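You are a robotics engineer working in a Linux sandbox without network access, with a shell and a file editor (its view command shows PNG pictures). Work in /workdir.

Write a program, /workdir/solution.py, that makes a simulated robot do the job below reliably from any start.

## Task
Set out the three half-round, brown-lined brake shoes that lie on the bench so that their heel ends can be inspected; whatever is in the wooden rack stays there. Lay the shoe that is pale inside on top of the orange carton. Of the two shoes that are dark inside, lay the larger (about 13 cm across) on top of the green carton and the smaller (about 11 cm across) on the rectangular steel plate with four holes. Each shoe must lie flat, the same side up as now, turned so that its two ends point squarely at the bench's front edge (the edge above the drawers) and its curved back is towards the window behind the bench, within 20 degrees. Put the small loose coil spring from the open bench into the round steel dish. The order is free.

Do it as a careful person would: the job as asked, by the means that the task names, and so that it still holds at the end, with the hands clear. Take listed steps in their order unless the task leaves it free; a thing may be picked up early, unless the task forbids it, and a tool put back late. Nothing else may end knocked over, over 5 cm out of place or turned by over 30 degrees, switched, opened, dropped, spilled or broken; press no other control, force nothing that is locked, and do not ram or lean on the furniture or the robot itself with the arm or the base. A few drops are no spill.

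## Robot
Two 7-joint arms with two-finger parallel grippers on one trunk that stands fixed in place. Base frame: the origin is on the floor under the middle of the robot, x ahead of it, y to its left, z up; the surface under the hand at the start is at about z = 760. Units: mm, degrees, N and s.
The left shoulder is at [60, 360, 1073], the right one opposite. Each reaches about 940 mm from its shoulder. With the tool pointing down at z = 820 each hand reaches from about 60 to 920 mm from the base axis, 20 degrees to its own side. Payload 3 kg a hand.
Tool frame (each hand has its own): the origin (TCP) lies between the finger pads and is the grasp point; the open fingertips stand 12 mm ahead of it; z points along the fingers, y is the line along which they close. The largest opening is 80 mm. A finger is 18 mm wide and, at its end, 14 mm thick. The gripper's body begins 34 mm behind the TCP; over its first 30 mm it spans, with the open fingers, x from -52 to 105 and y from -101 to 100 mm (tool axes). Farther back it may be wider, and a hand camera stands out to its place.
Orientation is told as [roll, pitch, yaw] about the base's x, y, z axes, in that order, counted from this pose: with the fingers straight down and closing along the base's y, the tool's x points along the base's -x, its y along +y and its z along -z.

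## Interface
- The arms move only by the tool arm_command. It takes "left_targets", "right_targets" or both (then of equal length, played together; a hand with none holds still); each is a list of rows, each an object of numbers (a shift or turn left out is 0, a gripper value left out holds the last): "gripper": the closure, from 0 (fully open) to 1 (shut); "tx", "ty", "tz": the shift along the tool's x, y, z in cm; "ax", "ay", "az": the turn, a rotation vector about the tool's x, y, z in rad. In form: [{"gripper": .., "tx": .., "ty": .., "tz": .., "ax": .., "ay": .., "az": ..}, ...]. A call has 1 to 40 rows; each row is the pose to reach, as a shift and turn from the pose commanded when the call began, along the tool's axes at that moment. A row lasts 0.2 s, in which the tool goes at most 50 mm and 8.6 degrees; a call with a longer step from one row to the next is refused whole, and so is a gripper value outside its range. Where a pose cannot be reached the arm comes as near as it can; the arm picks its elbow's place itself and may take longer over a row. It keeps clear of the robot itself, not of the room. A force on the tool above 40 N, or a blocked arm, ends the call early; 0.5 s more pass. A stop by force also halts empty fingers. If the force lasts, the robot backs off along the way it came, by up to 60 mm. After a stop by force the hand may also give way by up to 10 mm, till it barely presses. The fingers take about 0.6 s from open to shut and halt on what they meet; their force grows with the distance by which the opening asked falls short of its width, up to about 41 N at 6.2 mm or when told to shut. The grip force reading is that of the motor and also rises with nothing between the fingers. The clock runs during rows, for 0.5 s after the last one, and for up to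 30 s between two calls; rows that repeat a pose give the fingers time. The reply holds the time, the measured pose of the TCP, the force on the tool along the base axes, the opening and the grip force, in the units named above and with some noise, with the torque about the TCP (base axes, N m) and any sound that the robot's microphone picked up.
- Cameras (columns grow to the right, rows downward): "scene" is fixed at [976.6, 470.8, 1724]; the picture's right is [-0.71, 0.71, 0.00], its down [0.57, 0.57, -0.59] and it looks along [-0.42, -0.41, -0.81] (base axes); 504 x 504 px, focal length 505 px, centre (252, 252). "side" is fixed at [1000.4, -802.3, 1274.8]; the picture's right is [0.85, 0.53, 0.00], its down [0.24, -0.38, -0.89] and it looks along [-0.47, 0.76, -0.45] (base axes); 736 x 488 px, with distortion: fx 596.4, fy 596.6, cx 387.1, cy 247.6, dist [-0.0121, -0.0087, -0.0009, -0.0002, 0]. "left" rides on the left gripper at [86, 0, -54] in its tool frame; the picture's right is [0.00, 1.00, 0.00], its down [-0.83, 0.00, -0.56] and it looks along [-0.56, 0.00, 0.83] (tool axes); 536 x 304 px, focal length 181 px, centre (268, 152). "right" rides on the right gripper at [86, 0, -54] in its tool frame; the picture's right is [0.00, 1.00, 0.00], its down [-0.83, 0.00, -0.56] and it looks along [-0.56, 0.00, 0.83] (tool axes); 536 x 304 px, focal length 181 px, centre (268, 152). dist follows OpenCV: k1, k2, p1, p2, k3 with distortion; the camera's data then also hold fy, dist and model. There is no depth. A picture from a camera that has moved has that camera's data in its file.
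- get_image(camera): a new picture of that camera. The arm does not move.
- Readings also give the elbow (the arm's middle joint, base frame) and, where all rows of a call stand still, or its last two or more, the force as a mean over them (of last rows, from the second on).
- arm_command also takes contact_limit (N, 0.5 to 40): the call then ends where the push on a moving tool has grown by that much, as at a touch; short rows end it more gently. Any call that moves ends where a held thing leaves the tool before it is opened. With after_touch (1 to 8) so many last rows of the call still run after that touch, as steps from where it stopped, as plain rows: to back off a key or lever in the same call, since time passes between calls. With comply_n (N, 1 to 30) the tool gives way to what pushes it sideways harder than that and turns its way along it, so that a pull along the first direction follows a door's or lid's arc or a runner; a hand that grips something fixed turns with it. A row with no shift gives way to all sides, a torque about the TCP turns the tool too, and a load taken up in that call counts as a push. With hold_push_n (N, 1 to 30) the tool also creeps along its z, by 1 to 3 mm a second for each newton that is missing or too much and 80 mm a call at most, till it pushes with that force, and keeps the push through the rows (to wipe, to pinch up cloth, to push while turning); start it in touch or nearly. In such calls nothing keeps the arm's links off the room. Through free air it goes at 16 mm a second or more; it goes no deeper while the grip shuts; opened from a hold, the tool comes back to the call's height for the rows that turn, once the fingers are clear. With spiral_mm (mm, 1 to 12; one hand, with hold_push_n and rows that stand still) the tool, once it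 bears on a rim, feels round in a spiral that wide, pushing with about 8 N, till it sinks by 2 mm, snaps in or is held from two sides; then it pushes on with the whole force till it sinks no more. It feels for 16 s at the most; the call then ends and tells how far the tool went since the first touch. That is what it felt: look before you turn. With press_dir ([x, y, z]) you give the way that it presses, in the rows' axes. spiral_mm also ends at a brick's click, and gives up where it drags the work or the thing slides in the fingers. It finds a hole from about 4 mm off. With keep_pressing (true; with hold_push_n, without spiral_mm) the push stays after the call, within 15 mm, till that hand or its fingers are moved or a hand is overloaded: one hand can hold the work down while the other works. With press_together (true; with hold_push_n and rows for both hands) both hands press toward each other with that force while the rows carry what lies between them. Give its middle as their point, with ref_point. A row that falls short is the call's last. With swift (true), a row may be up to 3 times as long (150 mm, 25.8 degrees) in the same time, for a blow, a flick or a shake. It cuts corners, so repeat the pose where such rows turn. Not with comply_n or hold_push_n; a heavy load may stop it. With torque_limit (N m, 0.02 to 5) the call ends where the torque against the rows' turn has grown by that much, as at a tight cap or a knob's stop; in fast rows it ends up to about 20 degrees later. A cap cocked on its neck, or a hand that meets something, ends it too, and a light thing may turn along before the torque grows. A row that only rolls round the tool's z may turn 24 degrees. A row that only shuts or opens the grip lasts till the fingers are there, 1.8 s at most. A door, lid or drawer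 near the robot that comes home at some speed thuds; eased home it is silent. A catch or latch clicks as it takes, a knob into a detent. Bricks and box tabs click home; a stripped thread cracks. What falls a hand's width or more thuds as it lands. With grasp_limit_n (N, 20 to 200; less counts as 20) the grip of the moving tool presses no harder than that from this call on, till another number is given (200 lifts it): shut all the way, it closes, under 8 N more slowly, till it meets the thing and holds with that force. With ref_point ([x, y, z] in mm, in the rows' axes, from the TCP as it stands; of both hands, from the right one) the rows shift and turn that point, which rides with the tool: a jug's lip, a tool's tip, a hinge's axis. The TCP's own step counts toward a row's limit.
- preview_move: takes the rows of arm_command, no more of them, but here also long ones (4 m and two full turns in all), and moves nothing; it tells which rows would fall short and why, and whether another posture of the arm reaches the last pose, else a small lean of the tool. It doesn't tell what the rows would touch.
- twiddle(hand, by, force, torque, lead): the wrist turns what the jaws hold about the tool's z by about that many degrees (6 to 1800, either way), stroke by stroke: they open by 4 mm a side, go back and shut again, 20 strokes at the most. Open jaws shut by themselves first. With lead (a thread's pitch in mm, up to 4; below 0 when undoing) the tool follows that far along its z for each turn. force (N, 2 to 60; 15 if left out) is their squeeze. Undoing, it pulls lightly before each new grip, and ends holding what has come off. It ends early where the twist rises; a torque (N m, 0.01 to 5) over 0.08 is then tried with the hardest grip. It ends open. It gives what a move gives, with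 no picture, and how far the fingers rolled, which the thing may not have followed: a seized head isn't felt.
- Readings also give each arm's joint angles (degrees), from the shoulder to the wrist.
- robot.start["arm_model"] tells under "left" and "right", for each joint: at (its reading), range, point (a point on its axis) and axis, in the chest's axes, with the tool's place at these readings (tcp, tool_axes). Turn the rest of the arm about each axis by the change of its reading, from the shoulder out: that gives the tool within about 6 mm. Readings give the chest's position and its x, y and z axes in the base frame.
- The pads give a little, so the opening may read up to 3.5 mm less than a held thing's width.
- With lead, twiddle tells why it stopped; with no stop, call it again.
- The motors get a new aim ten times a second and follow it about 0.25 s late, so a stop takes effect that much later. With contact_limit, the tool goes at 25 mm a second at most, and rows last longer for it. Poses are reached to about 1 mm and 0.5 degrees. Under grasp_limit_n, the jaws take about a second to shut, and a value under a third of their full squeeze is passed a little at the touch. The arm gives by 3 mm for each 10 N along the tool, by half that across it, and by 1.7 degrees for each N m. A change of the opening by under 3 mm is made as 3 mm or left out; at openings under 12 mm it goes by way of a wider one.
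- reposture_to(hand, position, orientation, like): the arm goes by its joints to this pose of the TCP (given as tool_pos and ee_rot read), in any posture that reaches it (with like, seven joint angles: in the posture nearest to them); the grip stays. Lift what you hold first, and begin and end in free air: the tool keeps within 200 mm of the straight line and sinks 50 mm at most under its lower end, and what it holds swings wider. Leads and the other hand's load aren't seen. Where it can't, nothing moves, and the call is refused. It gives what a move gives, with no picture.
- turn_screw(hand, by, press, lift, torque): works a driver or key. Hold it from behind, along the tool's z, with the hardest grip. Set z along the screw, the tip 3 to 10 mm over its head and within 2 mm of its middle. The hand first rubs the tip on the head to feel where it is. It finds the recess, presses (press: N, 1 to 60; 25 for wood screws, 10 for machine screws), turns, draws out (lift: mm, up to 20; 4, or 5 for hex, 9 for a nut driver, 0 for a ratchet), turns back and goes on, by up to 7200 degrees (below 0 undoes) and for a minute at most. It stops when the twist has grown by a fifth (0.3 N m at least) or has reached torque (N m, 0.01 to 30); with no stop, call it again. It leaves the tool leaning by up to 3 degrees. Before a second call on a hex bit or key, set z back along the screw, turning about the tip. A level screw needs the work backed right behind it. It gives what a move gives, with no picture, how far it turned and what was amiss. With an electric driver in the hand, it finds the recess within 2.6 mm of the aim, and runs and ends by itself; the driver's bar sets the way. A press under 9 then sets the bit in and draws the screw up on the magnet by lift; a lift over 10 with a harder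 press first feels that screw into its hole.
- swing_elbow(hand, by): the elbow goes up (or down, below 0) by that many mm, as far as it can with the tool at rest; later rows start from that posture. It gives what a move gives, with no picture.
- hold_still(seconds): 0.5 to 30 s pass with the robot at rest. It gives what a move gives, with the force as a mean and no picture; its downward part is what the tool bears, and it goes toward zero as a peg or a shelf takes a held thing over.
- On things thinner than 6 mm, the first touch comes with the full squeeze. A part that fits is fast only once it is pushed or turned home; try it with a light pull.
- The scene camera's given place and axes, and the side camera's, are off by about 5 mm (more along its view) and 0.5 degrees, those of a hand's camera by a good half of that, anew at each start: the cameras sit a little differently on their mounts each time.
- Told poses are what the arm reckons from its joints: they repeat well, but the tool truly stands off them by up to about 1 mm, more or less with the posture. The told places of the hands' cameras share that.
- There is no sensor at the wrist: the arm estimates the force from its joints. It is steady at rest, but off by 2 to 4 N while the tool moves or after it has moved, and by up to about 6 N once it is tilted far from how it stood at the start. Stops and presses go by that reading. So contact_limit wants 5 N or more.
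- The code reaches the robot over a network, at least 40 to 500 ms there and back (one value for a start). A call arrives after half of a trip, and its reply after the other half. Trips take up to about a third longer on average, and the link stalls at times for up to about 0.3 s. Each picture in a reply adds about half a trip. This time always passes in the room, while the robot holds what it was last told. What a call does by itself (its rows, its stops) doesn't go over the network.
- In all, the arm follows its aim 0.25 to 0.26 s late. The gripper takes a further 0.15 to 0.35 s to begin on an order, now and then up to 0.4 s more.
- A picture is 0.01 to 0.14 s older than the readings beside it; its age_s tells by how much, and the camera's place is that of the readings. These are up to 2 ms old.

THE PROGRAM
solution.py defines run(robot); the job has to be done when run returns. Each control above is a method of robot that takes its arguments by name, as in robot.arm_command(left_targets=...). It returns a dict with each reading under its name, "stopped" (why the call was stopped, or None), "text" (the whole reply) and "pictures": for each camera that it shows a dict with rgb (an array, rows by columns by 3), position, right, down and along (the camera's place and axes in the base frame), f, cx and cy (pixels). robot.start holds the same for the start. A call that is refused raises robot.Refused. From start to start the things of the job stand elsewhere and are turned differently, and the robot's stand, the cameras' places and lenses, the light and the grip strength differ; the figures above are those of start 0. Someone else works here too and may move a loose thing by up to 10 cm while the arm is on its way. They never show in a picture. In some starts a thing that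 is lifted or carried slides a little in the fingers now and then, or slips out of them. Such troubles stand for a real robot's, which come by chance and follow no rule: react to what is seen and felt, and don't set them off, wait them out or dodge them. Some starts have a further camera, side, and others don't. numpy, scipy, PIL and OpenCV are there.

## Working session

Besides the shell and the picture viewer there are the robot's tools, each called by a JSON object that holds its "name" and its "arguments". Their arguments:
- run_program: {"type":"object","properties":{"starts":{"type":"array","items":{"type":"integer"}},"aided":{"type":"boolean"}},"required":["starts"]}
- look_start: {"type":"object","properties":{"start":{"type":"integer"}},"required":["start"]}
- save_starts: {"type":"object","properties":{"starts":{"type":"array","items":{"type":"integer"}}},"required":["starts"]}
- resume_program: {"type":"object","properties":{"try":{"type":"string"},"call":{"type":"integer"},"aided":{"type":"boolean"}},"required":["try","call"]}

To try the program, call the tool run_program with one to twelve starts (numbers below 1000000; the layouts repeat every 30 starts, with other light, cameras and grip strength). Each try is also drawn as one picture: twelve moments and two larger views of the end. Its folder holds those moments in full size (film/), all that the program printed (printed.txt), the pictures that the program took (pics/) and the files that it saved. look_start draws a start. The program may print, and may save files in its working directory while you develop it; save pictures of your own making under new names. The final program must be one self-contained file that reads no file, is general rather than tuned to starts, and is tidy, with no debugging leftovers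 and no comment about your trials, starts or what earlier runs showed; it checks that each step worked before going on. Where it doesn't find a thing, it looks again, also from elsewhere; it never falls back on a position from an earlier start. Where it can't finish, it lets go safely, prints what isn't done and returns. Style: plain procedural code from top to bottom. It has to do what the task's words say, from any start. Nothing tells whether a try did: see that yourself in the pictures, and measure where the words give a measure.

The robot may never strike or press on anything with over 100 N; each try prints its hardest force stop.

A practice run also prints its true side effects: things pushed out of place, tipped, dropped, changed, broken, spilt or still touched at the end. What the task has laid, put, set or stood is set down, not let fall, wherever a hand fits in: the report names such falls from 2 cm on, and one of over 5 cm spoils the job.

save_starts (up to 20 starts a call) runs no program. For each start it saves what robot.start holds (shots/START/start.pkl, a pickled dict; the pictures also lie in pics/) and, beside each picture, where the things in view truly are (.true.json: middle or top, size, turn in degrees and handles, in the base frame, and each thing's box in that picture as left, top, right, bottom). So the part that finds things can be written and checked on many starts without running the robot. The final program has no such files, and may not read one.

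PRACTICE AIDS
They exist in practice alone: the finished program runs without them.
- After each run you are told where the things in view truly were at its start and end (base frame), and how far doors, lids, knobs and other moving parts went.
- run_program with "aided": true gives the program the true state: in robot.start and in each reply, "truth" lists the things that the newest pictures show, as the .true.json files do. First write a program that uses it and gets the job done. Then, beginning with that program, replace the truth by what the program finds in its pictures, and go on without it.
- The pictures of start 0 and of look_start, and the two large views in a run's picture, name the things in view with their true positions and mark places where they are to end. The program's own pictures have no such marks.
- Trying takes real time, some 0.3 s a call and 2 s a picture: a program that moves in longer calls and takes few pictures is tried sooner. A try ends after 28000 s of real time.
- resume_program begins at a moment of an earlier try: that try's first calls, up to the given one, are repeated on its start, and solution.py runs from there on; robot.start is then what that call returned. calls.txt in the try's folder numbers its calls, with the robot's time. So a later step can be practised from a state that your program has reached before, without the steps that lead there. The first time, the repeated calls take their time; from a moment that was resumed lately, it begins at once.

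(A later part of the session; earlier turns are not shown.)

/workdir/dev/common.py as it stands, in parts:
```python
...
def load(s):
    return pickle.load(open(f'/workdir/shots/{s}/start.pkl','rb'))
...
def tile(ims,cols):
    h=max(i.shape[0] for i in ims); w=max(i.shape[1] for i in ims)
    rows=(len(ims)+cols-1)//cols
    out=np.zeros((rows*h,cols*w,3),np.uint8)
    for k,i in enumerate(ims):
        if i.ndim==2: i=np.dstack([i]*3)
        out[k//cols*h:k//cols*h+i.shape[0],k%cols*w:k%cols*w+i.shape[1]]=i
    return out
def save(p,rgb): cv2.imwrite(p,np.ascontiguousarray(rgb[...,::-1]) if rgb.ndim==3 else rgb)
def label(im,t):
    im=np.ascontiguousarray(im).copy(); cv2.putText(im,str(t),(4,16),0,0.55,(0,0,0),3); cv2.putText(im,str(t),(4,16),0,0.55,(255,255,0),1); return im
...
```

{"name": "run_program", "arguments": {"starts": [0,1,5,16], "aided": true}}

```text
start 0: the program ran to its end; ended at 96 s after 57 calls; force stops 0; side effects: none; picture: runs/003_start0/film.png
truly, at the start (base frame, mm): large aluminium brake shoe middle [533.0, 230.0, 772.0], turned 119.0 degrees; brake shoes carton middle [478.0, -219.0, 795.0], turned 117.0 degrees; oily iron brake shoe middle [525.0, -7.0, 772.0], turned -71.0 degrees; piston kit carton middle [652.0, -413.0, 805.0], turned 110.0 degrees; small iron brake shoe middle [536.0, 469.0, 772.0], turned -69.0 degrees; sump plate middle [909.0, 167.0, 764.0], turned -178.0 degrees; clutch spring middle [663.0, 74.0, 777.0], turned 171.0 degrees; steel parts dish middle [720.0, 290.0, 773.0], turned -90.0 degrees; thrust plate middle [700.0, -190.0, 763.0], turned -90.0 degrees; drive sprocket middle [720.0, -70.0, 764.0], turned -90.0 degrees; piston middle [740.0, 30.0, 782.0], turned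 -90.0 degrees; grease tin middle [890.0, -310.0, 780.0], turned -90.0 degrees; short black screwdriver middle [819.0, 414.0, 771.0], turned 21.0 degrees
truly, at the end (base frame, mm): large aluminium brake shoe middle [533.0, 230.0, 772.0], turned 119.0 degrees; brake shoes carton middle [478.0, -219.0, 795.0], turned 117.0 degrees; oily iron brake shoe middle [525.0, -7.0, 772.0], turned -71.0 degrees; piston kit carton middle [652.0, -413.0, 805.0], turned 110.0 degrees; small iron brake shoe middle [536.0, 469.0, 772.0], turned -69.0 degrees; sump plate middle [909.0, 167.0, 764.0], turned -178.0 degrees; clutch spring middle [663.0, 74.0, 777.0], turned 171.0 degrees; steel parts dish middle [720.0, 290.0, 773.0], turned -90.0 degrees; dark oily rag middle [736.0, 497.0, 770.0], its own corners [[699.0, 543.0, 769.0], [712.0, 454.0, 760.0], [821.0, 444.0, 760.0], [801.0, 538.0, 760.0]], 56% lying open; short black screwdriver middle [819.0, 414.0, 771.0], turned 21.0 degrees; alternator pulley middle [397.0, 866.0, 878.0], turned to -0.0 degrees (shut 0.0, open 360.0)
truly, parts that move: alternator pulley turns from 0 (shut) to 360 (open) degrees: -0 at the start, -0 to -0 on the way, -0 at the end; carton flap turns from 0 (shut) to 150 (open) degrees: -0 at the start, -0 to -0 on the way, -0 at the end
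 36.4, 30.9, 94.1, -29.2, 31.0, -164.5] t 39.3 gap 80.0 F [0.2, -0.4, 0.3]
move left [ 600.  380.  990. -180.   10.] err [-0.1 -0.3 -0.1] 0.6 None [-46.5, 0.8, 44.4, 133.8, -1.0, 35.5, -180.8] t 42.0 gap 80.0 F [-0.1, 1.0, -1.8]
move left [ 600.  120.  990. -180.   10.] err [-1.  -0.7  0.4] 0.3 None [-26.3, 14.1, 52.5, 122.0, -23.0, 42.5, -139.5] t 44.9 gap 80.0 F [0.1, 0.3, 1.0]
move left [ 430.  450. 1030.    0.   10.] err [-0.7  0.3 -0.1] 0.1 None [-52.6, -26.3, 38.0, 144.8, 13.7, 66.9, -25.5] t 52.0 gap 80.0 F [0.0, -1.1, -1.2]
move right [ 450. -450.  990.    0.   10.] err [-0.9 -0.4  0.1] 0.0 None [-0.7, -14.1, -11.4, 144.9, -5.6, 58.9, -8.2] t 54.0 gap 80.0 F [0.8, 0.5, 1.6]
move right [ 450. -250.  990.    0.   10.] err [-0.4  0.   0.2] 0.2 None [11.3, -12.9, 3.5, 144.0, 3.7, 58.8, 12.6] t 56.6 gap 80.0 F [-1.7, -0.6, 1.3]
move right [450. -50. 990.   0.  10.] err [ 1.1 -1.1  1.2] 0.1 None [21.0, 1.5, 15.5, 127.7, 6.5, 59.1, 32.9] t 59.9 gap 80.0 F [0.1, -0.3, 0.9]
move right [620. -50. 990.   0.   0.] err [-0.7  1.7  0.3] 0.5 None [19.2, 20.3, 11.0, 103.7, -4.6, 55.9, 31.9] t 62.9 gap 80.0 F [-0.3, -0.5, 0.6]
move right [ 620. -250.  990.    0.    0.] err [-1.5 -0.3  0.4] 0.4 None [6.3, 9.0, 4.8, 119.6, -0.6, 51.7, 11.6] t 65.5 gap 80.0 F [-0.5, 2.1, -0.1]
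move right [ 620. -450.  990.    0.    0.] err [ 0.9  0.1 -0.1] 0.1 None [-5.4, 8.7, -3.8, 120.1, 0.7, 51.3, -9.7] t 67.8 gap 80.0 F [-0.5, 2.1, 1.1]
move right [ 760. -250.  990.    0.    0.] err [ 0.7 -0.8  1.5] 0.2 None [7.2, 32.8, 2.2, 83.5, -1.5, 63.8, 9.7] t 71.3 gap 80.0 F [0.0, -0.3, 1.2]
move right [720. -80. 990.   0.   0.] err [ 0.3 -1.  -1.8] 0.1 None [19.0, 34.6, 5.1, 81.0, -3.4, 64.6, 24.8] t 74.4 gap 80.0 F [-0.3, -0.3, 2.4]
move right [ 700. -250.  990.   90.   10.] err [-0.5  1.  -0.4] 0.4 None [0.4, 23.4, 13.4, 99.1, -17.1, 61.1, -68.7] t 78.4 gap 80.0 F [-1.0, 0.8, 2.4]
move right [ 800. -180.  980.  180.   25.] err [0.6 0.  0.1] 0.5 None [-7.3, 35.6, 25.4, 92.3, -35.2, 34.2, -142.9] t 83.0 gap 80.0 F [-0.4, 0.1, 0.1]
move right [ 600. -180.  990.  180.   10.] err [-0.1 -0.1 -0.1] 0.3 None [-19.1, 6.7, 38.4, 127.4, -12.1, 38.6, -152.6] t 85.8 gap 80.0 F [-0.2, 0.8, -0.1]
move right [ 560. -420.  990.  180.   10.] err [-0.2  0.   0. ] 0.0 None [-30.0, -5.7, 23.0, 140.7, 6.0, 34.7, -191.5] t 88.5 gap 80.0 F [-0.9, 0.4, 0.7]
move right [ 430. -450. 1030.    0.   10.] err [-0.8  0.1  0.4] 0.2 None [-56.0, -27.6, 41.1, 144.6, 15.6, 67.6, -26.9] t 95.6 gap 80.0 F [-0.8, -0.2, -0.1]

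start 1: the program ran to its end; ended at 75 s after 57 calls; force stops 0; side effects: none; picture: runs/003_start1/film.png
truly, at the start (base frame, mm): large aluminium brake shoe middle [459.0, 61.0, 772.0], turned 4.0 degrees; brake shoes carton middle [440.0, -382.0, 795.0], turned -12.0 degrees; oily iron brake shoe middle [448.0, -138.0, 772.0], turned -154.0 degrees; piston kit carton middle [609.0, -365.0, 805.0], turned -175.0 degrees; small iron brake shoe middle [465.0, 280.0, 772.0], turned 50.0 degrees; sump plate middle [804.0, 171.0, 764.0], turned 69.0 degrees; clutch spring middle [345.0, 115.0, 777.0], turned -5.0 degrees; steel parts dish middle [629.0, 162.0, 773.0], turned -100.0 degrees; thrust plate middle [600.0, -240.0, 763.0], turned -90.0 degrees; short black screwdriver middle [719.0, 364.0, 771.0], turned 21.0 degrees; drive sprocket middle [620.0, -120.0, 764.0], turned -90.0 degrees; dark oily rag middle [636.0, 447.0, 770.0], its own corners [[599.0, 493.0, 769.0], [611.0, 404.0, 760.0], [721.0, 394.0, 760.0], [701.0, 488.0, 760.0]], 56% lying open; piston middle [640.0, -20.0, 782.0], turned -90.0 degrees; long red screwdriver middle [865.0, 402.0, 770.0], turned 41.0 degrees; gasket crumb middle [745.0, 398.0, 760.0], turned -90.0 degrees; carton flap middle [778.0, 512.0, 784.0], turned to -0.0 degrees (shut 0.0, open 150.0)
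truly, at the end (base frame, mm): large aluminium brake shoe middle [459.0, 61.0, 772.0], turned 4.0 degrees; brake shoes carton middle [440.0, -382.0, 795.0], turned -12.0 degrees; oily iron brake shoe middle [448.0, -138.0, 772.0], turned -154.0 degrees; piston kit carton middle [609.0, -365.0, 805.0], turned -175.0 degrees; small iron brake shoe middle [465.0, 280.0, 772.0], turned 50.0 degrees; sump plate middle [804.0, 171.0, 764.0], turned 69.0 degrees; clutch spring middle [345.0, 115.0, 777.0], turned -5.0 degrees; steel parts dish middle [629.0, 162.0, 773.0], turned -100.0 degrees; dark oily rag middle [636.0, 447.0, 770.0], its own corners [[599.0, 493.0, 769.0], [611.0, 404.0, 760.0], [721.0, 394.0, 760.0], [701.0, 488.0, 760.0]], 56% lying open; short black screwdriver middle [719.0, 364.0, 771.0], turned 21.0 degrees; thrust plate middle [600.0, -240.0, 763.0], turned -90.0 degrees; crumpled oily paper middle [682.0, 639.0, 769.0], its own corners [[659.0, 661.0, 783.0], [660.0, 620.0, 769.0], [702.0, 616.0, 762.0], [702.0, 663.0, 760.0]], 59% lying open; gasket crumb middle [745.0, 398.0, 760.0], turned -90.0 degrees; alternator pulley middle [297.0, 816.0, 878.0], turned to -0.0 degrees (shut 0.0, open 360.0); degreaser spray bottle trigger middle [812.0, -635.0, 985.0], turned to -0.0 degrees (shut 0.0, open 20.0); carton flap middle [778.0, 512.0, 784.0], turned to -0.0 degrees (shut 0.0, open 150.0)
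truly, parts that move: carton flap turns from 0 (shut) to 150 (open) degrees: -0 at the start, -0 to -0 on the way, -0 at the end; alternator pulley turns from 0 (shut) to 360 (open) degrees: -0 at the start, -0 to -0 on the way, -0 at the end; degreaser spray bottle trigger turns from 0 (shut) to 20 (open) degrees: -0 at the start, -0 to -0 on the way, -0 at the end
6.3, 29.9, 94.1, -28.8, 30.6, -164.6] t 30.2 gap 80.0 F [-2.2, -1.4, -0.6]
move left [ 600.  380.  990. -180.   10.] err [-0.5 -0.4  0.9] 0.3 None [-45.8, 0.6, 43.6, 133.8, 0.2, 35.9, -182.1] t 32.3 gap 80.0 F [-0.2, 0.1, -0.4]
move left [ 600.  120.  990. -180.   10.] err [-0.5  0.  -0.2] 0.5 None [-25.0, 13.9, 51.1, 121.9, -22.5, 42.6, -140.0] t 35.2 gap 80.0 F [-1.8, -0.8, -1.2]
move left [ 430.  450. 1030.    0.   10.] err [ 0.  -1.2 -0.1] 0.2 None [-51.1, -25.8, 36.7, 144.8, 13.2, 66.9, -24.9] t 42.2 gap 80.0 F [0.7, -0.4, 0.7]
move right [ 450. -450.  990.    0.   10.] err [ 0.  -0.1  0. ] 0.3 None [-2.6, -13.8, -9.4, 144.9, -5.3, 58.6, -8.4] t 43.2 gap 80.0 F [-0.3, -0.4, -1.1]
move right [ 450. -250.  990.    0.   10.] err [0.1 0.6 0.1] 0.2 None [9.5, -12.9, 5.4, 143.9, 4.2, 58.8, 12.3] t 45.1 gap 80.0 F [-1.4, 0.8, -2.4]
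move right [450. -50. 990.   0.  10.] err [ 0.4 -1.3  1.5] 0.1 None [19.2, 1.4, 17.3, 127.9, 6.5, 59.0, 32.9] t 47.6 gap 80.0 F [0.0, -1.4, -1.6]
move right [620. -50. 990.   0.   0.] err [ 0.1  0.6 -0.2] 0.3 None [17.7, 20.8, 12.6, 103.1, -5.1, 56.8, 32.1] t 50.1 gap 80.0 F [-0.6, -0.9, -2.0]
move right [ 620. -250.  990.    0.    0.] err [-1.  -0.1 -0.8] 0.4 None [4.9, 8.9, 6.4, 120.1, -1.2, 50.9, 12.3] t 52.1 gap 80.0 F [-1.3, 0.0, -0.7]
move right [ 620. -450.  990.    0.    0.] err [0.7 0.9 0.4] 0.5 None [-6.9, 8.5, -2.3, 120.3, 0.7, 51.0, -10.0] t 53.9 gap 80.0 F [0.4, 1.8, -0.9]
move right [ 760. -250.  990.    0.    0.] err [ 0.8 -1.   0.1] 0.4 None [6.2, 33.2, 3.4, 83.0, -2.2, 64.3, 10.2] t 56.0 gap 80.0 F [0.0, -1.4, -1.4]
move right [720. -80. 990.   0.   0.] err [-0.2 -0.2 -1.5] 0.3 None [18.3, 34.4, 6.2, 81.4, -4.1, 64.2, 25.5] t 57.7 gap 80.0 F [1.7, -2.9, -1.9]
move right [ 700. -250.  990.   90.   10.] err [1.  0.1 0.7] 0.1 None [-0.5, 23.8, 14.4, 98.4, -17.6, 61.9, -68.3] t 61.8 gap 80.0 F [0.6, -0.7, -1.8]
move right [ 800. -180.  980.  180.   25.] err [ 0.3  0.7 -0.3] 0.3 None [-7.9, 35.9, 26.3, 92.0, -36.1, 34.7, -143.2] t 65.1 gap 80.0 F [0.6, -2.8, 2.3]
move right [ 600. -180.  990.  180.   10.] err [ 0.1 -0.9 -1.8] 0.2 None [-20.7, 6.9, 39.8, 127.7, -12.3, 37.9, -152.3] t 67.0 gap 80.0 F [2.3, -1.0, -2.1]
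move right [ 560. -420.  990.  180.   10.] err [-0.1  0.   1. ] 0.2 None [-31.4, -5.8, 24.4, 140.7, 6.7, 34.8, -192.0] t 69.1 gap 80.0 F [2.6, -0.3, -2.2]
move right [ 430. -450. 1030.    0.   10.] err [0.4 0.4 0.4] 0.3 None [-60.2, -29.3, 45.0, 144.4, 18.0, 68.1, -28.8] t 75.2 gap 80.0 F [0.8, -2.0, -0.6]

start 5: the program ran to its end; ended at 78 s after 57 calls; force stops 0; side effects: none; picture: runs/003_start5/film.png
truly, at the start (base frame, mm): large aluminium brake shoe middle [570.0, 250.0, 772.0], turned 1.0 degrees; brake shoes carton middle [513.0, -485.0, 795.0], turned 166.0 degrees; oily iron brake shoe middle [574.0, -73.0, 772.0], turned 69.0 degrees; piston kit carton middle [775.0, -531.0, 805.0], turned 177.0 degrees; small iron brake shoe middle [604.0, 374.0, 772.0], turned 151.0 degrees; sump plate middle [924.0, 257.0, 764.0], turned 176.0 degrees; clutch spring middle [697.0, 17.0, 777.0], turned -16.0 degrees; steel parts dish middle [731.0, 163.0, 773.0], turned 51.0 degrees; thrust plate middle [750.0, -190.0, 763.0], turned -90.0 degrees; piston middle [790.0, 30.0, 782.0], turned -90.0 degrees; drive sprocket middle [770.0, -70.0, 764.0], turned -90.0 degrees
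truly, at the end (base frame, mm): large aluminium brake shoe middle [570.0, 250.0, 772.0], turned 1.0 degrees; brake shoes carton middle [513.0, -485.0, 795.0], turned 166.0 degrees; oily iron brake shoe middle [574.0, -73.0, 772.0], turned 69.0 degrees; piston kit carton middle [775.0, -531.0, 805.0], turned 177.0 degrees; small iron brake shoe middle [604.0, 374.0, 772.0], turned 151.0 degrees; sump plate middle [924.0, 257.0, 764.0], turned 176.0 degrees; clutch spring middle [697.0, 17.0, 777.0], turned -16.0 degrees; steel parts dish middle [731.0, 163.0, 773.0], turned 51.0 degrees; dark oily rag middle [786.0, 497.0, 770.0], its own corners [[749.0, 543.0, 769.0], [762.0, 454.0, 760.0], [871.0, 444.0, 760.0], [851.0, 538.0, 760.0]], 56% lying open
truly, parts that move: carton flap turns from 0 (shut) to 150 (open) degrees: -0 at the start, -0 to -0 on the way, -0 at the end
2] 0.2 None [-24.1, 35.2, 26.0, 94.2, -25.2, 30.2, -166.5] t 31.4 gap 80.1 F [1.6, 1.6, -1.4]
move left [ 600.  380.  990. -180.   10.] err [0.3 0.1 0.2] 0.4 None [-40.2, 0.7, 37.9, 133.8, 0.6, 35.7, -182.7] t 34.2 gap 80.1 F [0.7, 2.0, -2.3]
move left [ 600.  120.  990. -180.   10.] err [ 0.2 -0.2 -2. ] 0.3 None [-18.8, 12.6, 44.6, 122.1, -19.8, 41.6, -141.4] t 36.4 gap 80.1 F [1.5, 2.4, 0.4]
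move left [ 430.  450. 1030.    0.   10.] err [ 0.1  0.  -0.4] 0.4 None [-44.0, -23.7, 30.0, 144.8, 9.2, 66.1, -21.3] t 42.7 gap 80.1 F [0.5, -1.2, -0.3]
move right [ 450. -450.  990.    0.   10.] err [0.6 0.6 0.4] 0.0 None [-2.4, -13.8, -9.6, 144.7, -5.0, 58.8, -8.6] t 43.7 gap 80.1 F [-0.1, 0.9, 1.2]
move right [ 450. -250.  990.    0.   10.] err [ 0.3 -0.9 -0.4] 0.1 None [9.6, -12.9, 5.0, 144.1, 4.2, 58.5, 11.8] t 46.3 gap 80.1 F [0.4, -0.1, 1.9]
move right [450. -50. 990.   0.  10.] err [0.3 0.1 0.1] 0.2 None [19.5, 1.7, 17.3, 127.7, 6.2, 58.9, 33.1] t 48.3 gap 80.1 F [1.0, -1.2, 0.5]
move right [620. -50. 990.   0.   0.] err [ 0.5 -1.7 -0.6] 0.7 None [17.5, 20.8, 12.5, 103.1, -4.6, 56.9, 31.9] t 50.1 gap 80.1 F [-0.7, 0.1, -0.3]
move right [ 620. -250.  990.    0.    0.] err [-0.2  2.2  0.9] 0.3 None [5.2, 8.9, 6.3, 119.8, -1.3, 51.0, 12.3] t 52.7 gap 80.1 F [0.6, -0.7, 1.8]
move right [ 620. -450.  990.    0.    0.] err [-0.1 -0.2 -0.4] 0.1 None [-6.7, 8.5, -2.4, 120.3, 0.5, 51.3, -9.5] t 54.8 gap 80.1 F [0.3, 0.8, 0.6]
move right [ 760. -250.  990.    0.    0.] err [ 0.1 -1.   0.4] 0.3 None [6.2, 32.6, 3.4, 84.1, -2.1, 63.2, 10.1] t 57.8 gap 80.1 F [-0.6, 1.7, 2.0]
move right [720. -80. 990.   0.   0.] err [-0.7  0.4 -0.3] 0.2 None [18.3, 34.6, 6.3, 80.9, -4.0, 64.9, 25.0] t 59.8 gap 80.1 F [-0.3, 0.8, 1.0]
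move right [ 700. -250.  990.   90.   10.] err [ 0.   0.2 -0.4] 0.0 None [-0.4, 23.7, 14.3, 98.7, -17.6, 61.6, -68.2] t 64.0 gap 80.1 F [-0.7, -0.8, 0.4]
move right [ 800. -180.  980.  180.   25.] err [ 0.6 -0.1  0.9] 0.3 None [-8.2, 35.8, 26.5, 92.2, -35.8, 34.5, -143.6] t 67.4 gap 80.1 F [0.1, 0.4, 2.0]
move right [ 600. -180.  990.  180.   10.] err [-0.3  0.6 -0.9] 0.6 None [-20.0, 6.6, 39.3, 127.9, -12.4, 37.7, -151.7] t 69.6 gap 80.1 F [1.3, 1.9, 0.5]
move right [ 560. -420.  990.  180.   10.] err [0.1 0.7 1. ] 0.3 None [-30.8, -5.7, 24.0, 140.5, 6.1, 35.1, -191.3] t 71.9 gap 80.1 F [0.2, 1.7, -0.1]
move right [ 430. -450. 1030.    0.   10.] err [ 0.5 -0.6 -0.5] 0.2 None [-59.0, -28.7, 43.9, 144.5, 17.2, 67.7, -28.5] t 78.1 gap 80.1 F [0.4, 1.1, -0.4]

start 16: the program ran to its end; ended at 79 s after 57 calls; force stops 0; side effects: none; picture: runs/003_start16/film.png
truly, at the start (base frame, mm): large aluminium brake shoe middle [517.0, 236.0, 772.0], turned 73.0 degrees; brake shoes carton middle [501.0, -360.0, 795.0], turned -64.0 degrees; oily iron brake shoe middle [547.0, 17.0, 772.0], turned 129.0 degrees; piston kit carton middle [696.0, -338.0, 805.0], turned 129.0 degrees; small iron brake shoe middle [532.0, 388.0, 772.0], turned 121.0 degrees; sump plate middle [864.0, 282.0, 764.0], turned -96.0 degrees; clutch spring middle [806.0, 181.0, 777.0], turned 52.0 degrees; steel parts dish middle [677.0, 276.0, 773.0], turned 144.0 degrees; thrust plate middle [700.0, -140.0, 763.0], turned -90.0 degrees; drive sprocket middle [720.0, -20.0, 764.0], turned -90.0 degrees; piston middle [740.0, 80.0, 782.0], turned -90.0 degrees; short black screwdriver middle [819.0, 464.0, 771.0], turned 21.0 degrees
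truly, at the end (base frame, mm): large aluminium brake shoe middle [517.0, 236.0, 772.0], turned 73.0 degrees; brake shoes carton middle [501.0, -360.0, 795.0], turned -64.0 degrees; oily iron brake shoe middle [547.0, 17.0, 772.0], turned 129.0 degrees; piston kit carton middle [696.0, -338.0, 805.0], turned 129.0 degrees; small iron brake shoe middle [532.0, 388.0, 772.0], turned 121.0 degrees; sump plate middle [864.0, 282.0, 764.0], turned -96.0 degrees; clutch spring middle [806.0, 181.0, 777.0], turned 52.0 degrees; steel parts dish middle [677.0, 276.0, 773.0], turned 144.0 degrees; dark oily rag middle [736.0, 547.0, 770.0], its own corners [[699.0, 593.0, 769.0], [711.0, 504.0, 760.0], [821.0, 495.0, 760.0], [801.0, 588.0, 760.0]], 56% lying open; short black screwdriver middle [819.0, 464.0, 771.0], turned 21.0 degrees
truly, parts that move: carton flap turns from 0 (shut) to 150 (open) degrees: -0 at the start, -0 to -0 on the way, -0 at the end; degreaser spray bottle trigger turns from 0 (shut) to 20 (open) degrees: -0 at the start, -0 to -0 on the way, -0 at the end
one [-27.6, 36.5, 30.3, 93.7, -29.2, 31.1, -164.4] t 31.9 gap 79.9 F [-0.4, 1.5, -1.5]
move left [ 600.  380.  990. -180.   10.] err [-0.6 -0.5 -0.3] 0.6 None [-46.3, 0.7, 44.1, 134.1, -0.2, 35.0, -181.6] t 34.1 gap 79.9 F [1.8, 1.6, -1.7]
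move left [ 600.  120.  990. -180.   10.] err [-0.6  0.4 -0.6] 0.5 None [-25.9, 14.2, 52.2, 121.9, -23.5, 42.7, -139.1] t 36.2 gap 79.9 F [1.3, 1.3, -1.8]
move left [ 430.  450. 1030.    0.   10.] err [ 0.1 -0.4 -0.2] 0.4 None [-52.4, -26.0, 37.8, 144.6, 13.3, 67.1, -25.4] t 42.4 gap 79.9 F [1.8, 2.2, -0.8]
move right [ 450. -450.  990.    0.   10.] err [-1.4 -0.9  0.5] 0.2 None [1.2, -14.3, -13.4, 144.9, -6.2, 59.1, -7.7] t 44.2 gap 79.9 F [0.0, 2.5, -0.1]
move right [ 450. -250.  990.    0.   10.] err [ 0.7 -0.3  0. ] 0.3 None [13.1, -12.9, 1.6, 144.1, 3.4, 58.4, 12.9] t 46.5 gap 79.9 F [-1.5, 0.0, 1.0]
move right [450. -50. 990.   0.  10.] err [ 0.3 -0.2  0.4] 0.3 None [22.9, 1.5, 13.8, 128.0, 6.5, 58.7, 32.7] t 49.2 gap 79.9 F [-2.1, 1.4, 0.3]
move right [620. -50. 990.   0.   0.] err [-1.   0.2 -0.2] 0.2 None [20.6, 20.5, 9.4, 103.3, -3.8, 56.7, 31.5] t 51.7 gap 79.9 F [-0.5, 1.5, -0.5]
move right [ 620. -250.  990.    0.    0.] err [ 0.6  0.3 -0.5] 0.2 None [7.9, 9.3, 3.2, 119.3, -0.5, 51.6, 11.4] t 53.7 gap 79.9 F [-2.3, 2.9, 0.1]
move right [ 620. -450.  990.    0.    0.] err [-1.2 -0.4  0.8] 0.2 None [-4.0, 8.2, -5.3, 120.7, 1.1, 51.0, -10.0] t 55.7 gap 79.9 F [-2.0, 2.4, 1.3]
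move right [ 760. -250.  990.    0.    0.] err [ 1.2 -0.8 -0.9] 0.3 None [8.2, 33.0, 0.9, 83.5, -0.7, 63.6, 9.4] t 58.6 gap 79.9 F [0.2, -0.4, 1.2]
move right [720. -80. 990.   0.   0.] err [0.3 0.4 0.1] 0.2 None [20.0, 34.6, 4.0, 80.7, -2.5, 64.9, 24.5] t 60.5 gap 79.9 F [-1.5, 2.1, 0.8]
move right [ 700. -250.  990.   90.   10.] err [ 0.   1.  -1.5] 0.3 None [1.5, 23.6, 12.1, 98.8, -16.3, 61.3, -68.9] t 64.6 gap 79.9 F [-0.8, 1.3, 1.9]
move right [ 800. -180.  980.  180.   25.] err [ 0.7 -0.9  0.3] 0.4 None [-5.0, 34.8, 22.4, 92.7, -33.0, 33.1, -144.5] t 68.2 gap 79.9 F [0.6, 1.5, 0.5]
move right [ 600. -180.  990.  180.   10.] err [-0.5 -0.4  0.9] 0.1 None [-15.4, 6.2, 34.6, 127.4, -11.0, 38.6, -153.1] t 70.2 gap 79.9 F [1.5, 2.9, 1.2]
move right [ 560. -420.  990.  180.   10.] err [0.3 0.6 0.2] 0.3 None [-26.2, -5.5, 19.3, 140.7, 5.7, 34.8, -191.4] t 72.4 gap 79.9 F [0.8, 1.6, -0.2]
move right [ 430. -450. 1030.    0.   10.] err [ 0.6  1.2 -0.2] 0.3 None [-52.3, -26.3, 37.9, 144.8, 13.7, 66.8, -24.9] t 78.6 gap 79.9 F [-0.2, 0.3, 1.0]
```

```bash
cd /workdir/dev; python3 -c "
from common import *
for s,n in ((16,'a'),(5,'b')):
    sh=pickle.load(open(f'../runs/003_start{s}/shots.pkl','rb'))
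    ims=[label(e['pic']['rgb'],k) for k,e in enumerate(sh) if k in (0,2,4,5,7,8,9,10,11,13,14,17,19,20,23)]
    save(n+'.png',tile(ims,3))
"
```

```text
(no output)
```

View /workdir/dev/a.png

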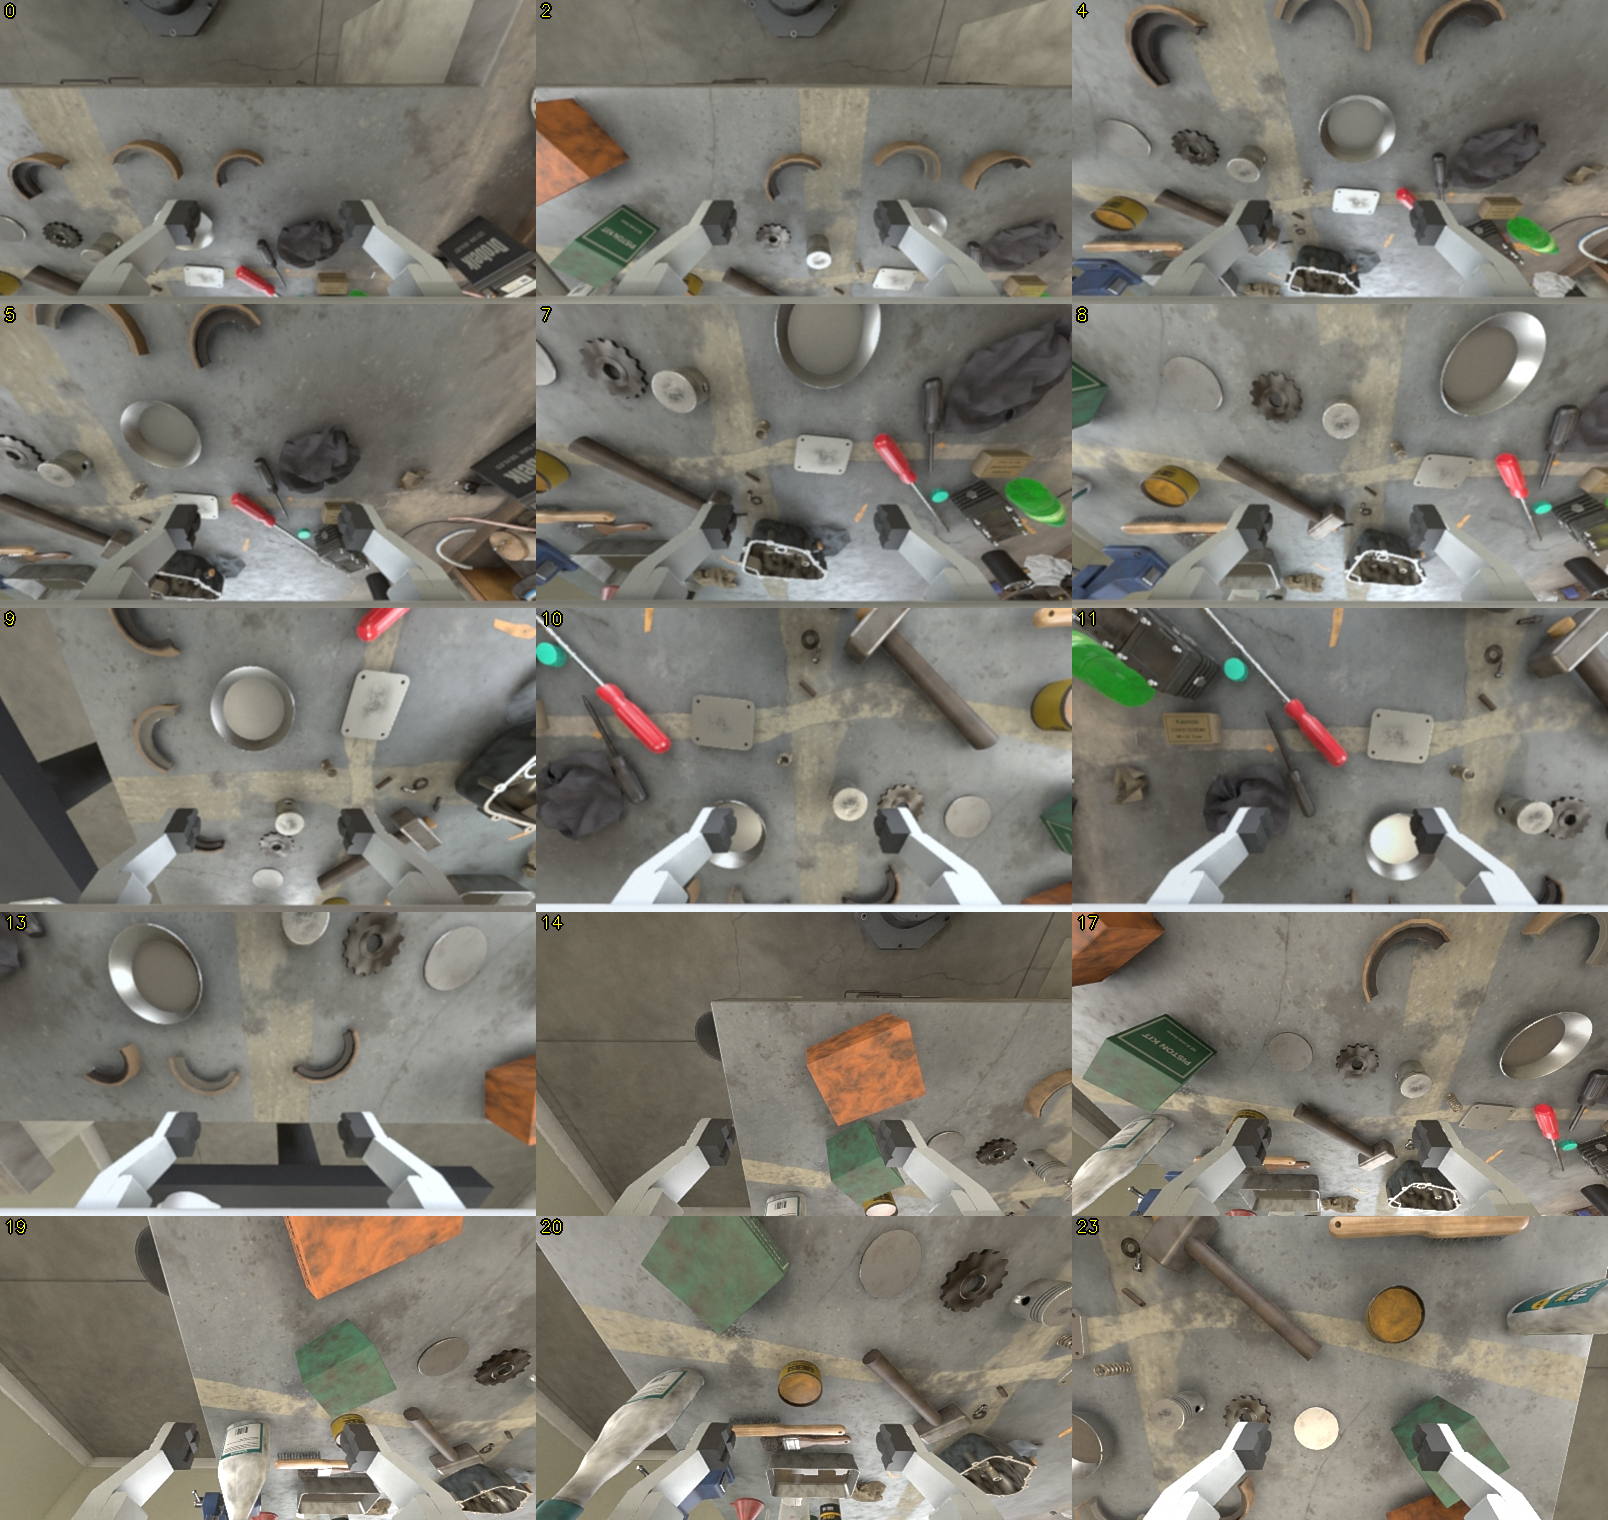

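```bash
cd /workdir/dev; cat > v1.py <<'E'
import numpy as np, cv2, itertools
from scipy.optimize import least_squares
from scipy.spatial.transform import Rotation
BENCH=760.
def make_view(e):
    p=e['pic']; rgb=p['rgb'].astype(np.float32)
    v=dict(hand=e['hand'],told=(np.array(p['position'],float),np.column_stack([p['right'],p['down'],p['along']])),f=p['f'],c=np.array([p['cx'],p['cy']])-0.5,rgb=rgb)
    v['at'],v['axes']=v['told']
    v['log']=np.log(rgb+12)
    m=np.ones(rgb.shape[:2],np.uint8); m[288:]=0
    for s in (1,-1):
        cv2.fillPoly(m,[np.array([(268+s*x,y) for x,y in [(58,188),(118,188),(215,304),(95,304),(58,255)]],np.int32)],0)
    m[:2]=0;m[:,:2]=0;m[:,-2:]=0
    v['clear']=m
    return v
def corrected(told,mount):
    at,axes=told
    return at+axes@mount[:3], axes@Rotation.from_rotvec(np.radians(mount[3:])).as_matrix()
def pixel(v,P):
    d=(P-v['at'])@v['axes']
    return v['c']+v['f']*d[...,:2]/np.maximum(d[...,2:],1)
def homography(v,origin,z,res):
    K=np.array([[v['f'],0,v['c'][0]],[0,v['f'],v['c'][1]],[0,0,1]])
    return K@v['axes'].T@np.column_stack([[res,0,0],[0,res,0],np.array([*origin,z])-v['at']])
def plan(v,img,origin,size,z,res,flag=cv2.INTER_LINEAR):
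    return cv2.warpPerspective(img,homography(v,origin,z,res),size,flags=flag|cv2.WARP_INVERSE_MAP)
def blur(a,s): return cv2.GaussianBlur(a,(0,0),s)
def grid(origin,size,res): return np.meshgrid(origin[0]+res*np.arange(size[0],dtype=np.float32),origin[1]+res*np.arange(size[1],dtype=np.float32))
def seen(v,origin,size,z,res,slope=1.3):
    X,Y=grid(origin,size,res)
    return (plan(v,v['clear'],origin,size,z,res,cv2.INTER_NEAREST)>0)&(np.hypot(X-v['at'][0],Y-v['at'][1])<slope*(v['at'][2]-z))
def calibrate(views,verbose=False):
    origin,size,res=(280,-680),(380,680),2.
    flat=[];ok=[]
    for v in views:
        g=plan(v,v['log'].mean(2),origin,size,BENCH,res)
        d=blur(g,0.8)-blur(g,4); d/=np.sqrt(blur(d*d,6)+1e-5)
        flat.append(d); ok.append(cv2.erode(seen(v,origin,size,BENCH,res,1.1).astype(np.uint8),np.ones((31,31)))>0)
    pairs=[]
    for i,j in itertools.combinations(range(len(views)),2):
        a=[];b=[]
        for r,c in np.argwhere((ok[i]&ok[j])[20:-20:20,20:-20:20])*20+20:
            s=cv2.matchTemplate(flat[j][r-18:r+19,c-18:c+19],flat[i][r-12:r+13,c-12:c+13],cv2.TM_CCOEFF_NORMED)
            y,x=np.unravel_index(s.argmax(),s.shape)
            if s[y,x]>0.6 and 0<y<12 and 0<x<12:
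                dx=(s[y,x+1]-s[y,x-1])/(4*s[y,x]-2*s[y,x+1]-2*s[y,x-1]+1e-6); dy=(s[y+1,x]-s[y-1,x])/(4*s[y,x]-2*s[y+1,x]-2*s[y-1,x]+1e-6)
                a.append((c,r)); b.append((c+x-6+dx,r+y-6+dy))
        if len(a)>2:
            rays=[(np.column_stack([np.array(q)*res+origin,np.full(len(q),BENCH)])-views[k]['at'])@views[k]['axes'] for k,q in ((i,a),(j,b))]
            pairs.append((i,j,*rays))
    def resid(x):
        m={'left':x[:6],'right':x[6:]}; cams=[corrected(v['told'],m[v['hand']]) for v in views]
        def hit(k,rays):
            at,ax=cams[k]; d=rays@ax.T; return at[:2]+d[:,:2]*((BENCH-at[2])/d[:,2:])
        return np.concatenate([(hit(i,a)-hit(j,b)).ravel() for i,j,a,b in pairs]+[x/np.tile([3,3,3,.3,.3,.3],2)])
    x=np.zeros(12)
    for sc in (3,1): x=least_squares(resid,x,loss='cauchy',f_scale=sc).x
    if verbose: print(sum(len(p[2]) for p in pairs),x.round(2),np.percentile(abs(resid(x*0)),[50,80]).round(2),np.percentile(abs(resid(x)),[50,80]).round(2))
    m={'left':x[:6],'right':x[6:]}
    for v in views: v['at'],v['axes']=corrected(v['told'],m[v['hand']])
    return m
E
cat > t1.py <<'E'
from common import *; from v1 import *; import time
ims=[]
for s in (0,1,5,16):
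    V=[make_view(e) for e in pickle.load(open(f'../runs/003_start{s}/shots.pkl','rb'))]
    t=time.time(); calibrate(V,True); print(time.time()-t)
    o,sz,res=(280,-680),(507,907),1.5
    st=np.array([np.where(seen(v,o,sz,760,res,1.0)[...,None],plan(v,v['rgb'],o,sz,760,res),np.nan) for v in V])
    ims.append(np.nan_to_num(np.nanmedian(st,0)).astype(np.uint8)[::-1])
save('a.png',tile(ims,4))
E
python3 -W ignore t1.py
```

```text
2800 [-1.73  1.58 -3.03  0.34  0.14  0.    0.32 -0.97  1.25  0.09 -0.17 -0.15] [1.55 2.86] [0.53 1.25]
1.6959168910980225
2768 [ 1.7   0.56  2.42 -0.06  0.29 -0.18  0.22 -0.41  2.78 -0.07 -0.06 -0.4 ] [2.04 4.97] [0.63 1.6 ]
1.5502879619598389
2596 [-2.92  1.52 -2.58  0.08 -0.39  0.32 -0.1  -0.14  3.68 -0.18 -0.03 -0.23] [2.43 4.97] [0.41 0.93]
1.569451093673706
2962 [-0.83  3.14 -1.26  0.16 -0.05 -0.1  -0.67 -0.08  3.02  0.06 -0.04 -0.46] [2.  3.8] [0.56 1.34]
1.670701265335083
```

View /workdir/dev/a.png

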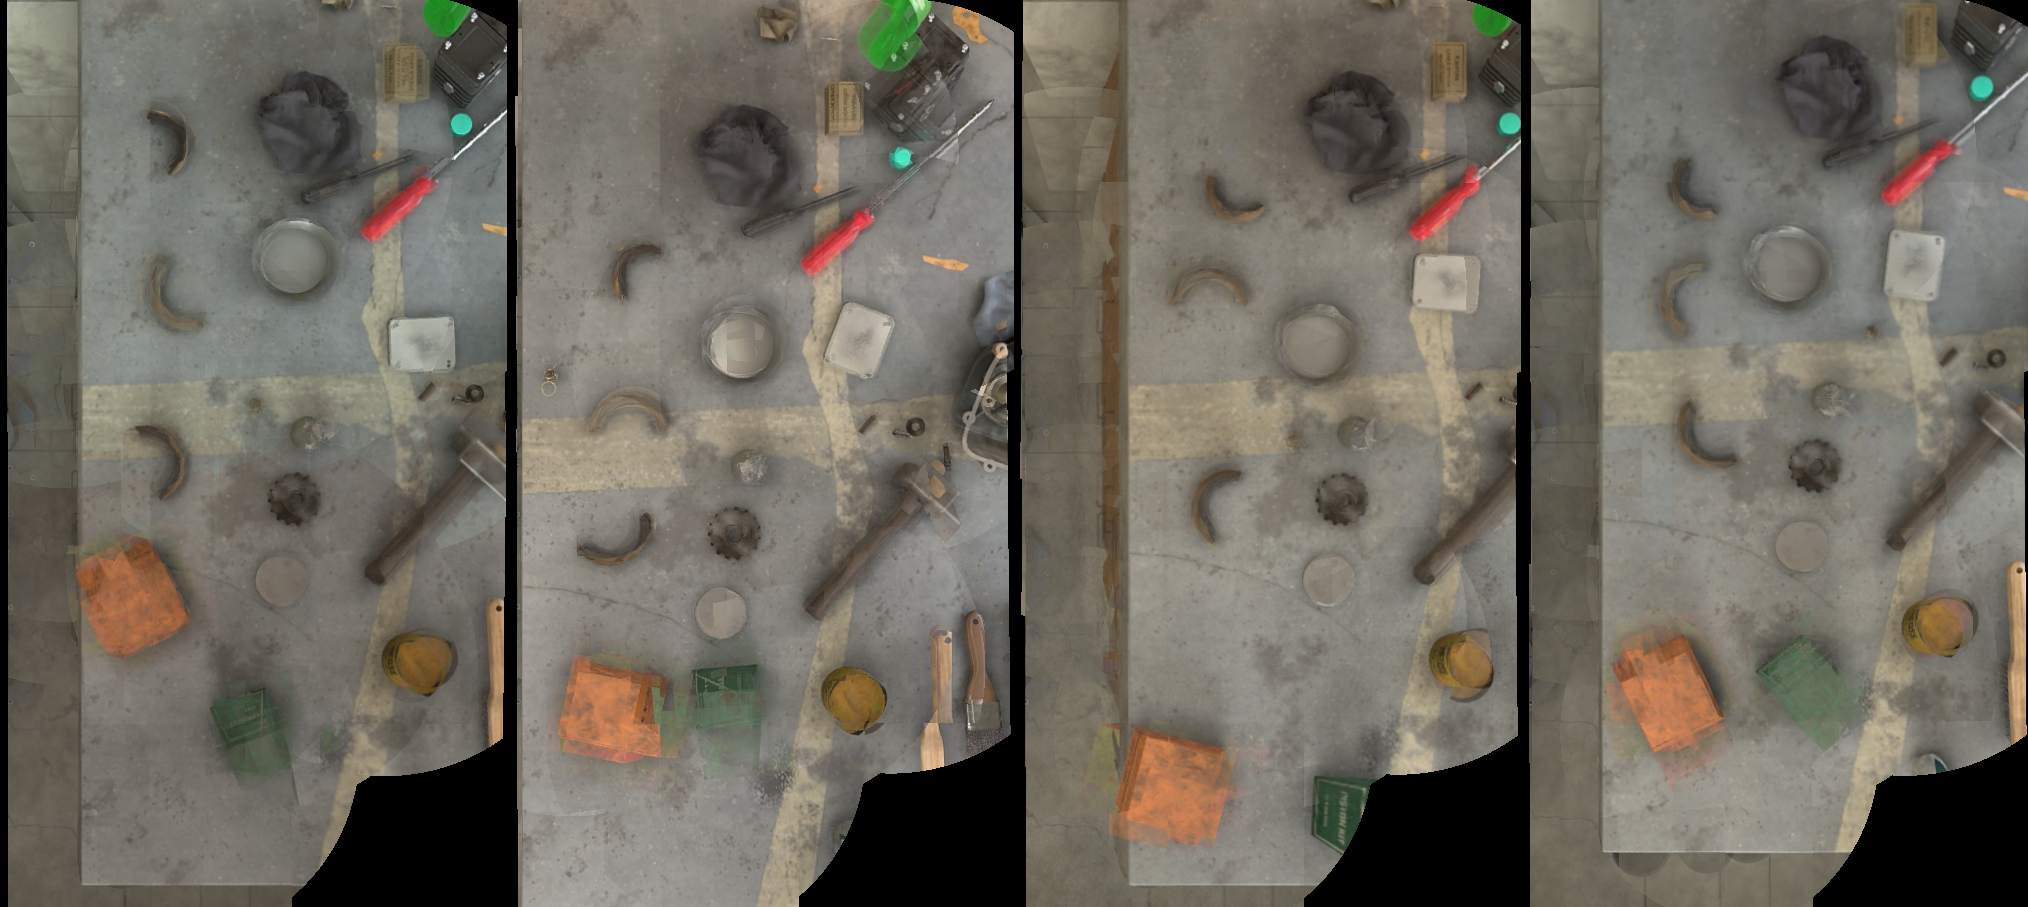

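```bash
cd /workdir/dev; cat > t2.py <<'E'
from common import *; from v1 import *; import time
from scipy import ndimage
o,sz,res=(280,-700),(370,700),2.
def relief(V):
    levels=np.r_[0:50:4,50:110:5,110:240:10]
    score=[]
    for h in levels:
        z=BENCH+h; S=0;Q=0;N=0
        for v in V:
            ok=seen(v,o,sz,z,res,1.4+h/100).astype(np.float32)
            g=plan(v,v['soft'],o,sz,z,res)
            w=blur(ok,3)+1e-3
            d=(g-blur(g*ok,3)/w)*ok; d/=np.sqrt(blur(d*d,3)/w+3e-5)
            S=S+d;Q=Q+d*d;N=N+ok
        pairs=blur(N*(N-1),2.5)
        score.append(blur(S*S-Q,2.5)/(pairs+2))
    score=np.array(score)
    return levels,score
ims=[]
for s in (0,1,5,16):
    V=[make_view(e) for e in pickle.load(open(f'../runs/003_start{s}/shots.pkl','rb'))]
    calibrate(V)
    for v in V: v['soft']=blur(v['log'].mean(2),0.7)
    t=time.time(); L,sc=relief(V); print(time.time()-t)
    H=L[sc.argmax(0)]; c=cv2.applyColorMap(np.clip(np.sqrt(H/240)*255,0,255).astype(np.uint8),cv2.COLORMAP_TURBO)[...,::-1]
    ims+=[(c*np.clip(sc.max(0)*3,0,1)[...,None]).astype(np.uint8)[::-1]]
    ims+=[(np.clip(sc[0],0,1)*255).astype(np.uint8)[::-1]]
save('a.png',tile(ims[::2]+ims[1::2],4))
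E
python3 -W ignore t2.py
```

```text
7.678534269332886
6.417318820953369
6.730345964431763
6.919807195663452
```

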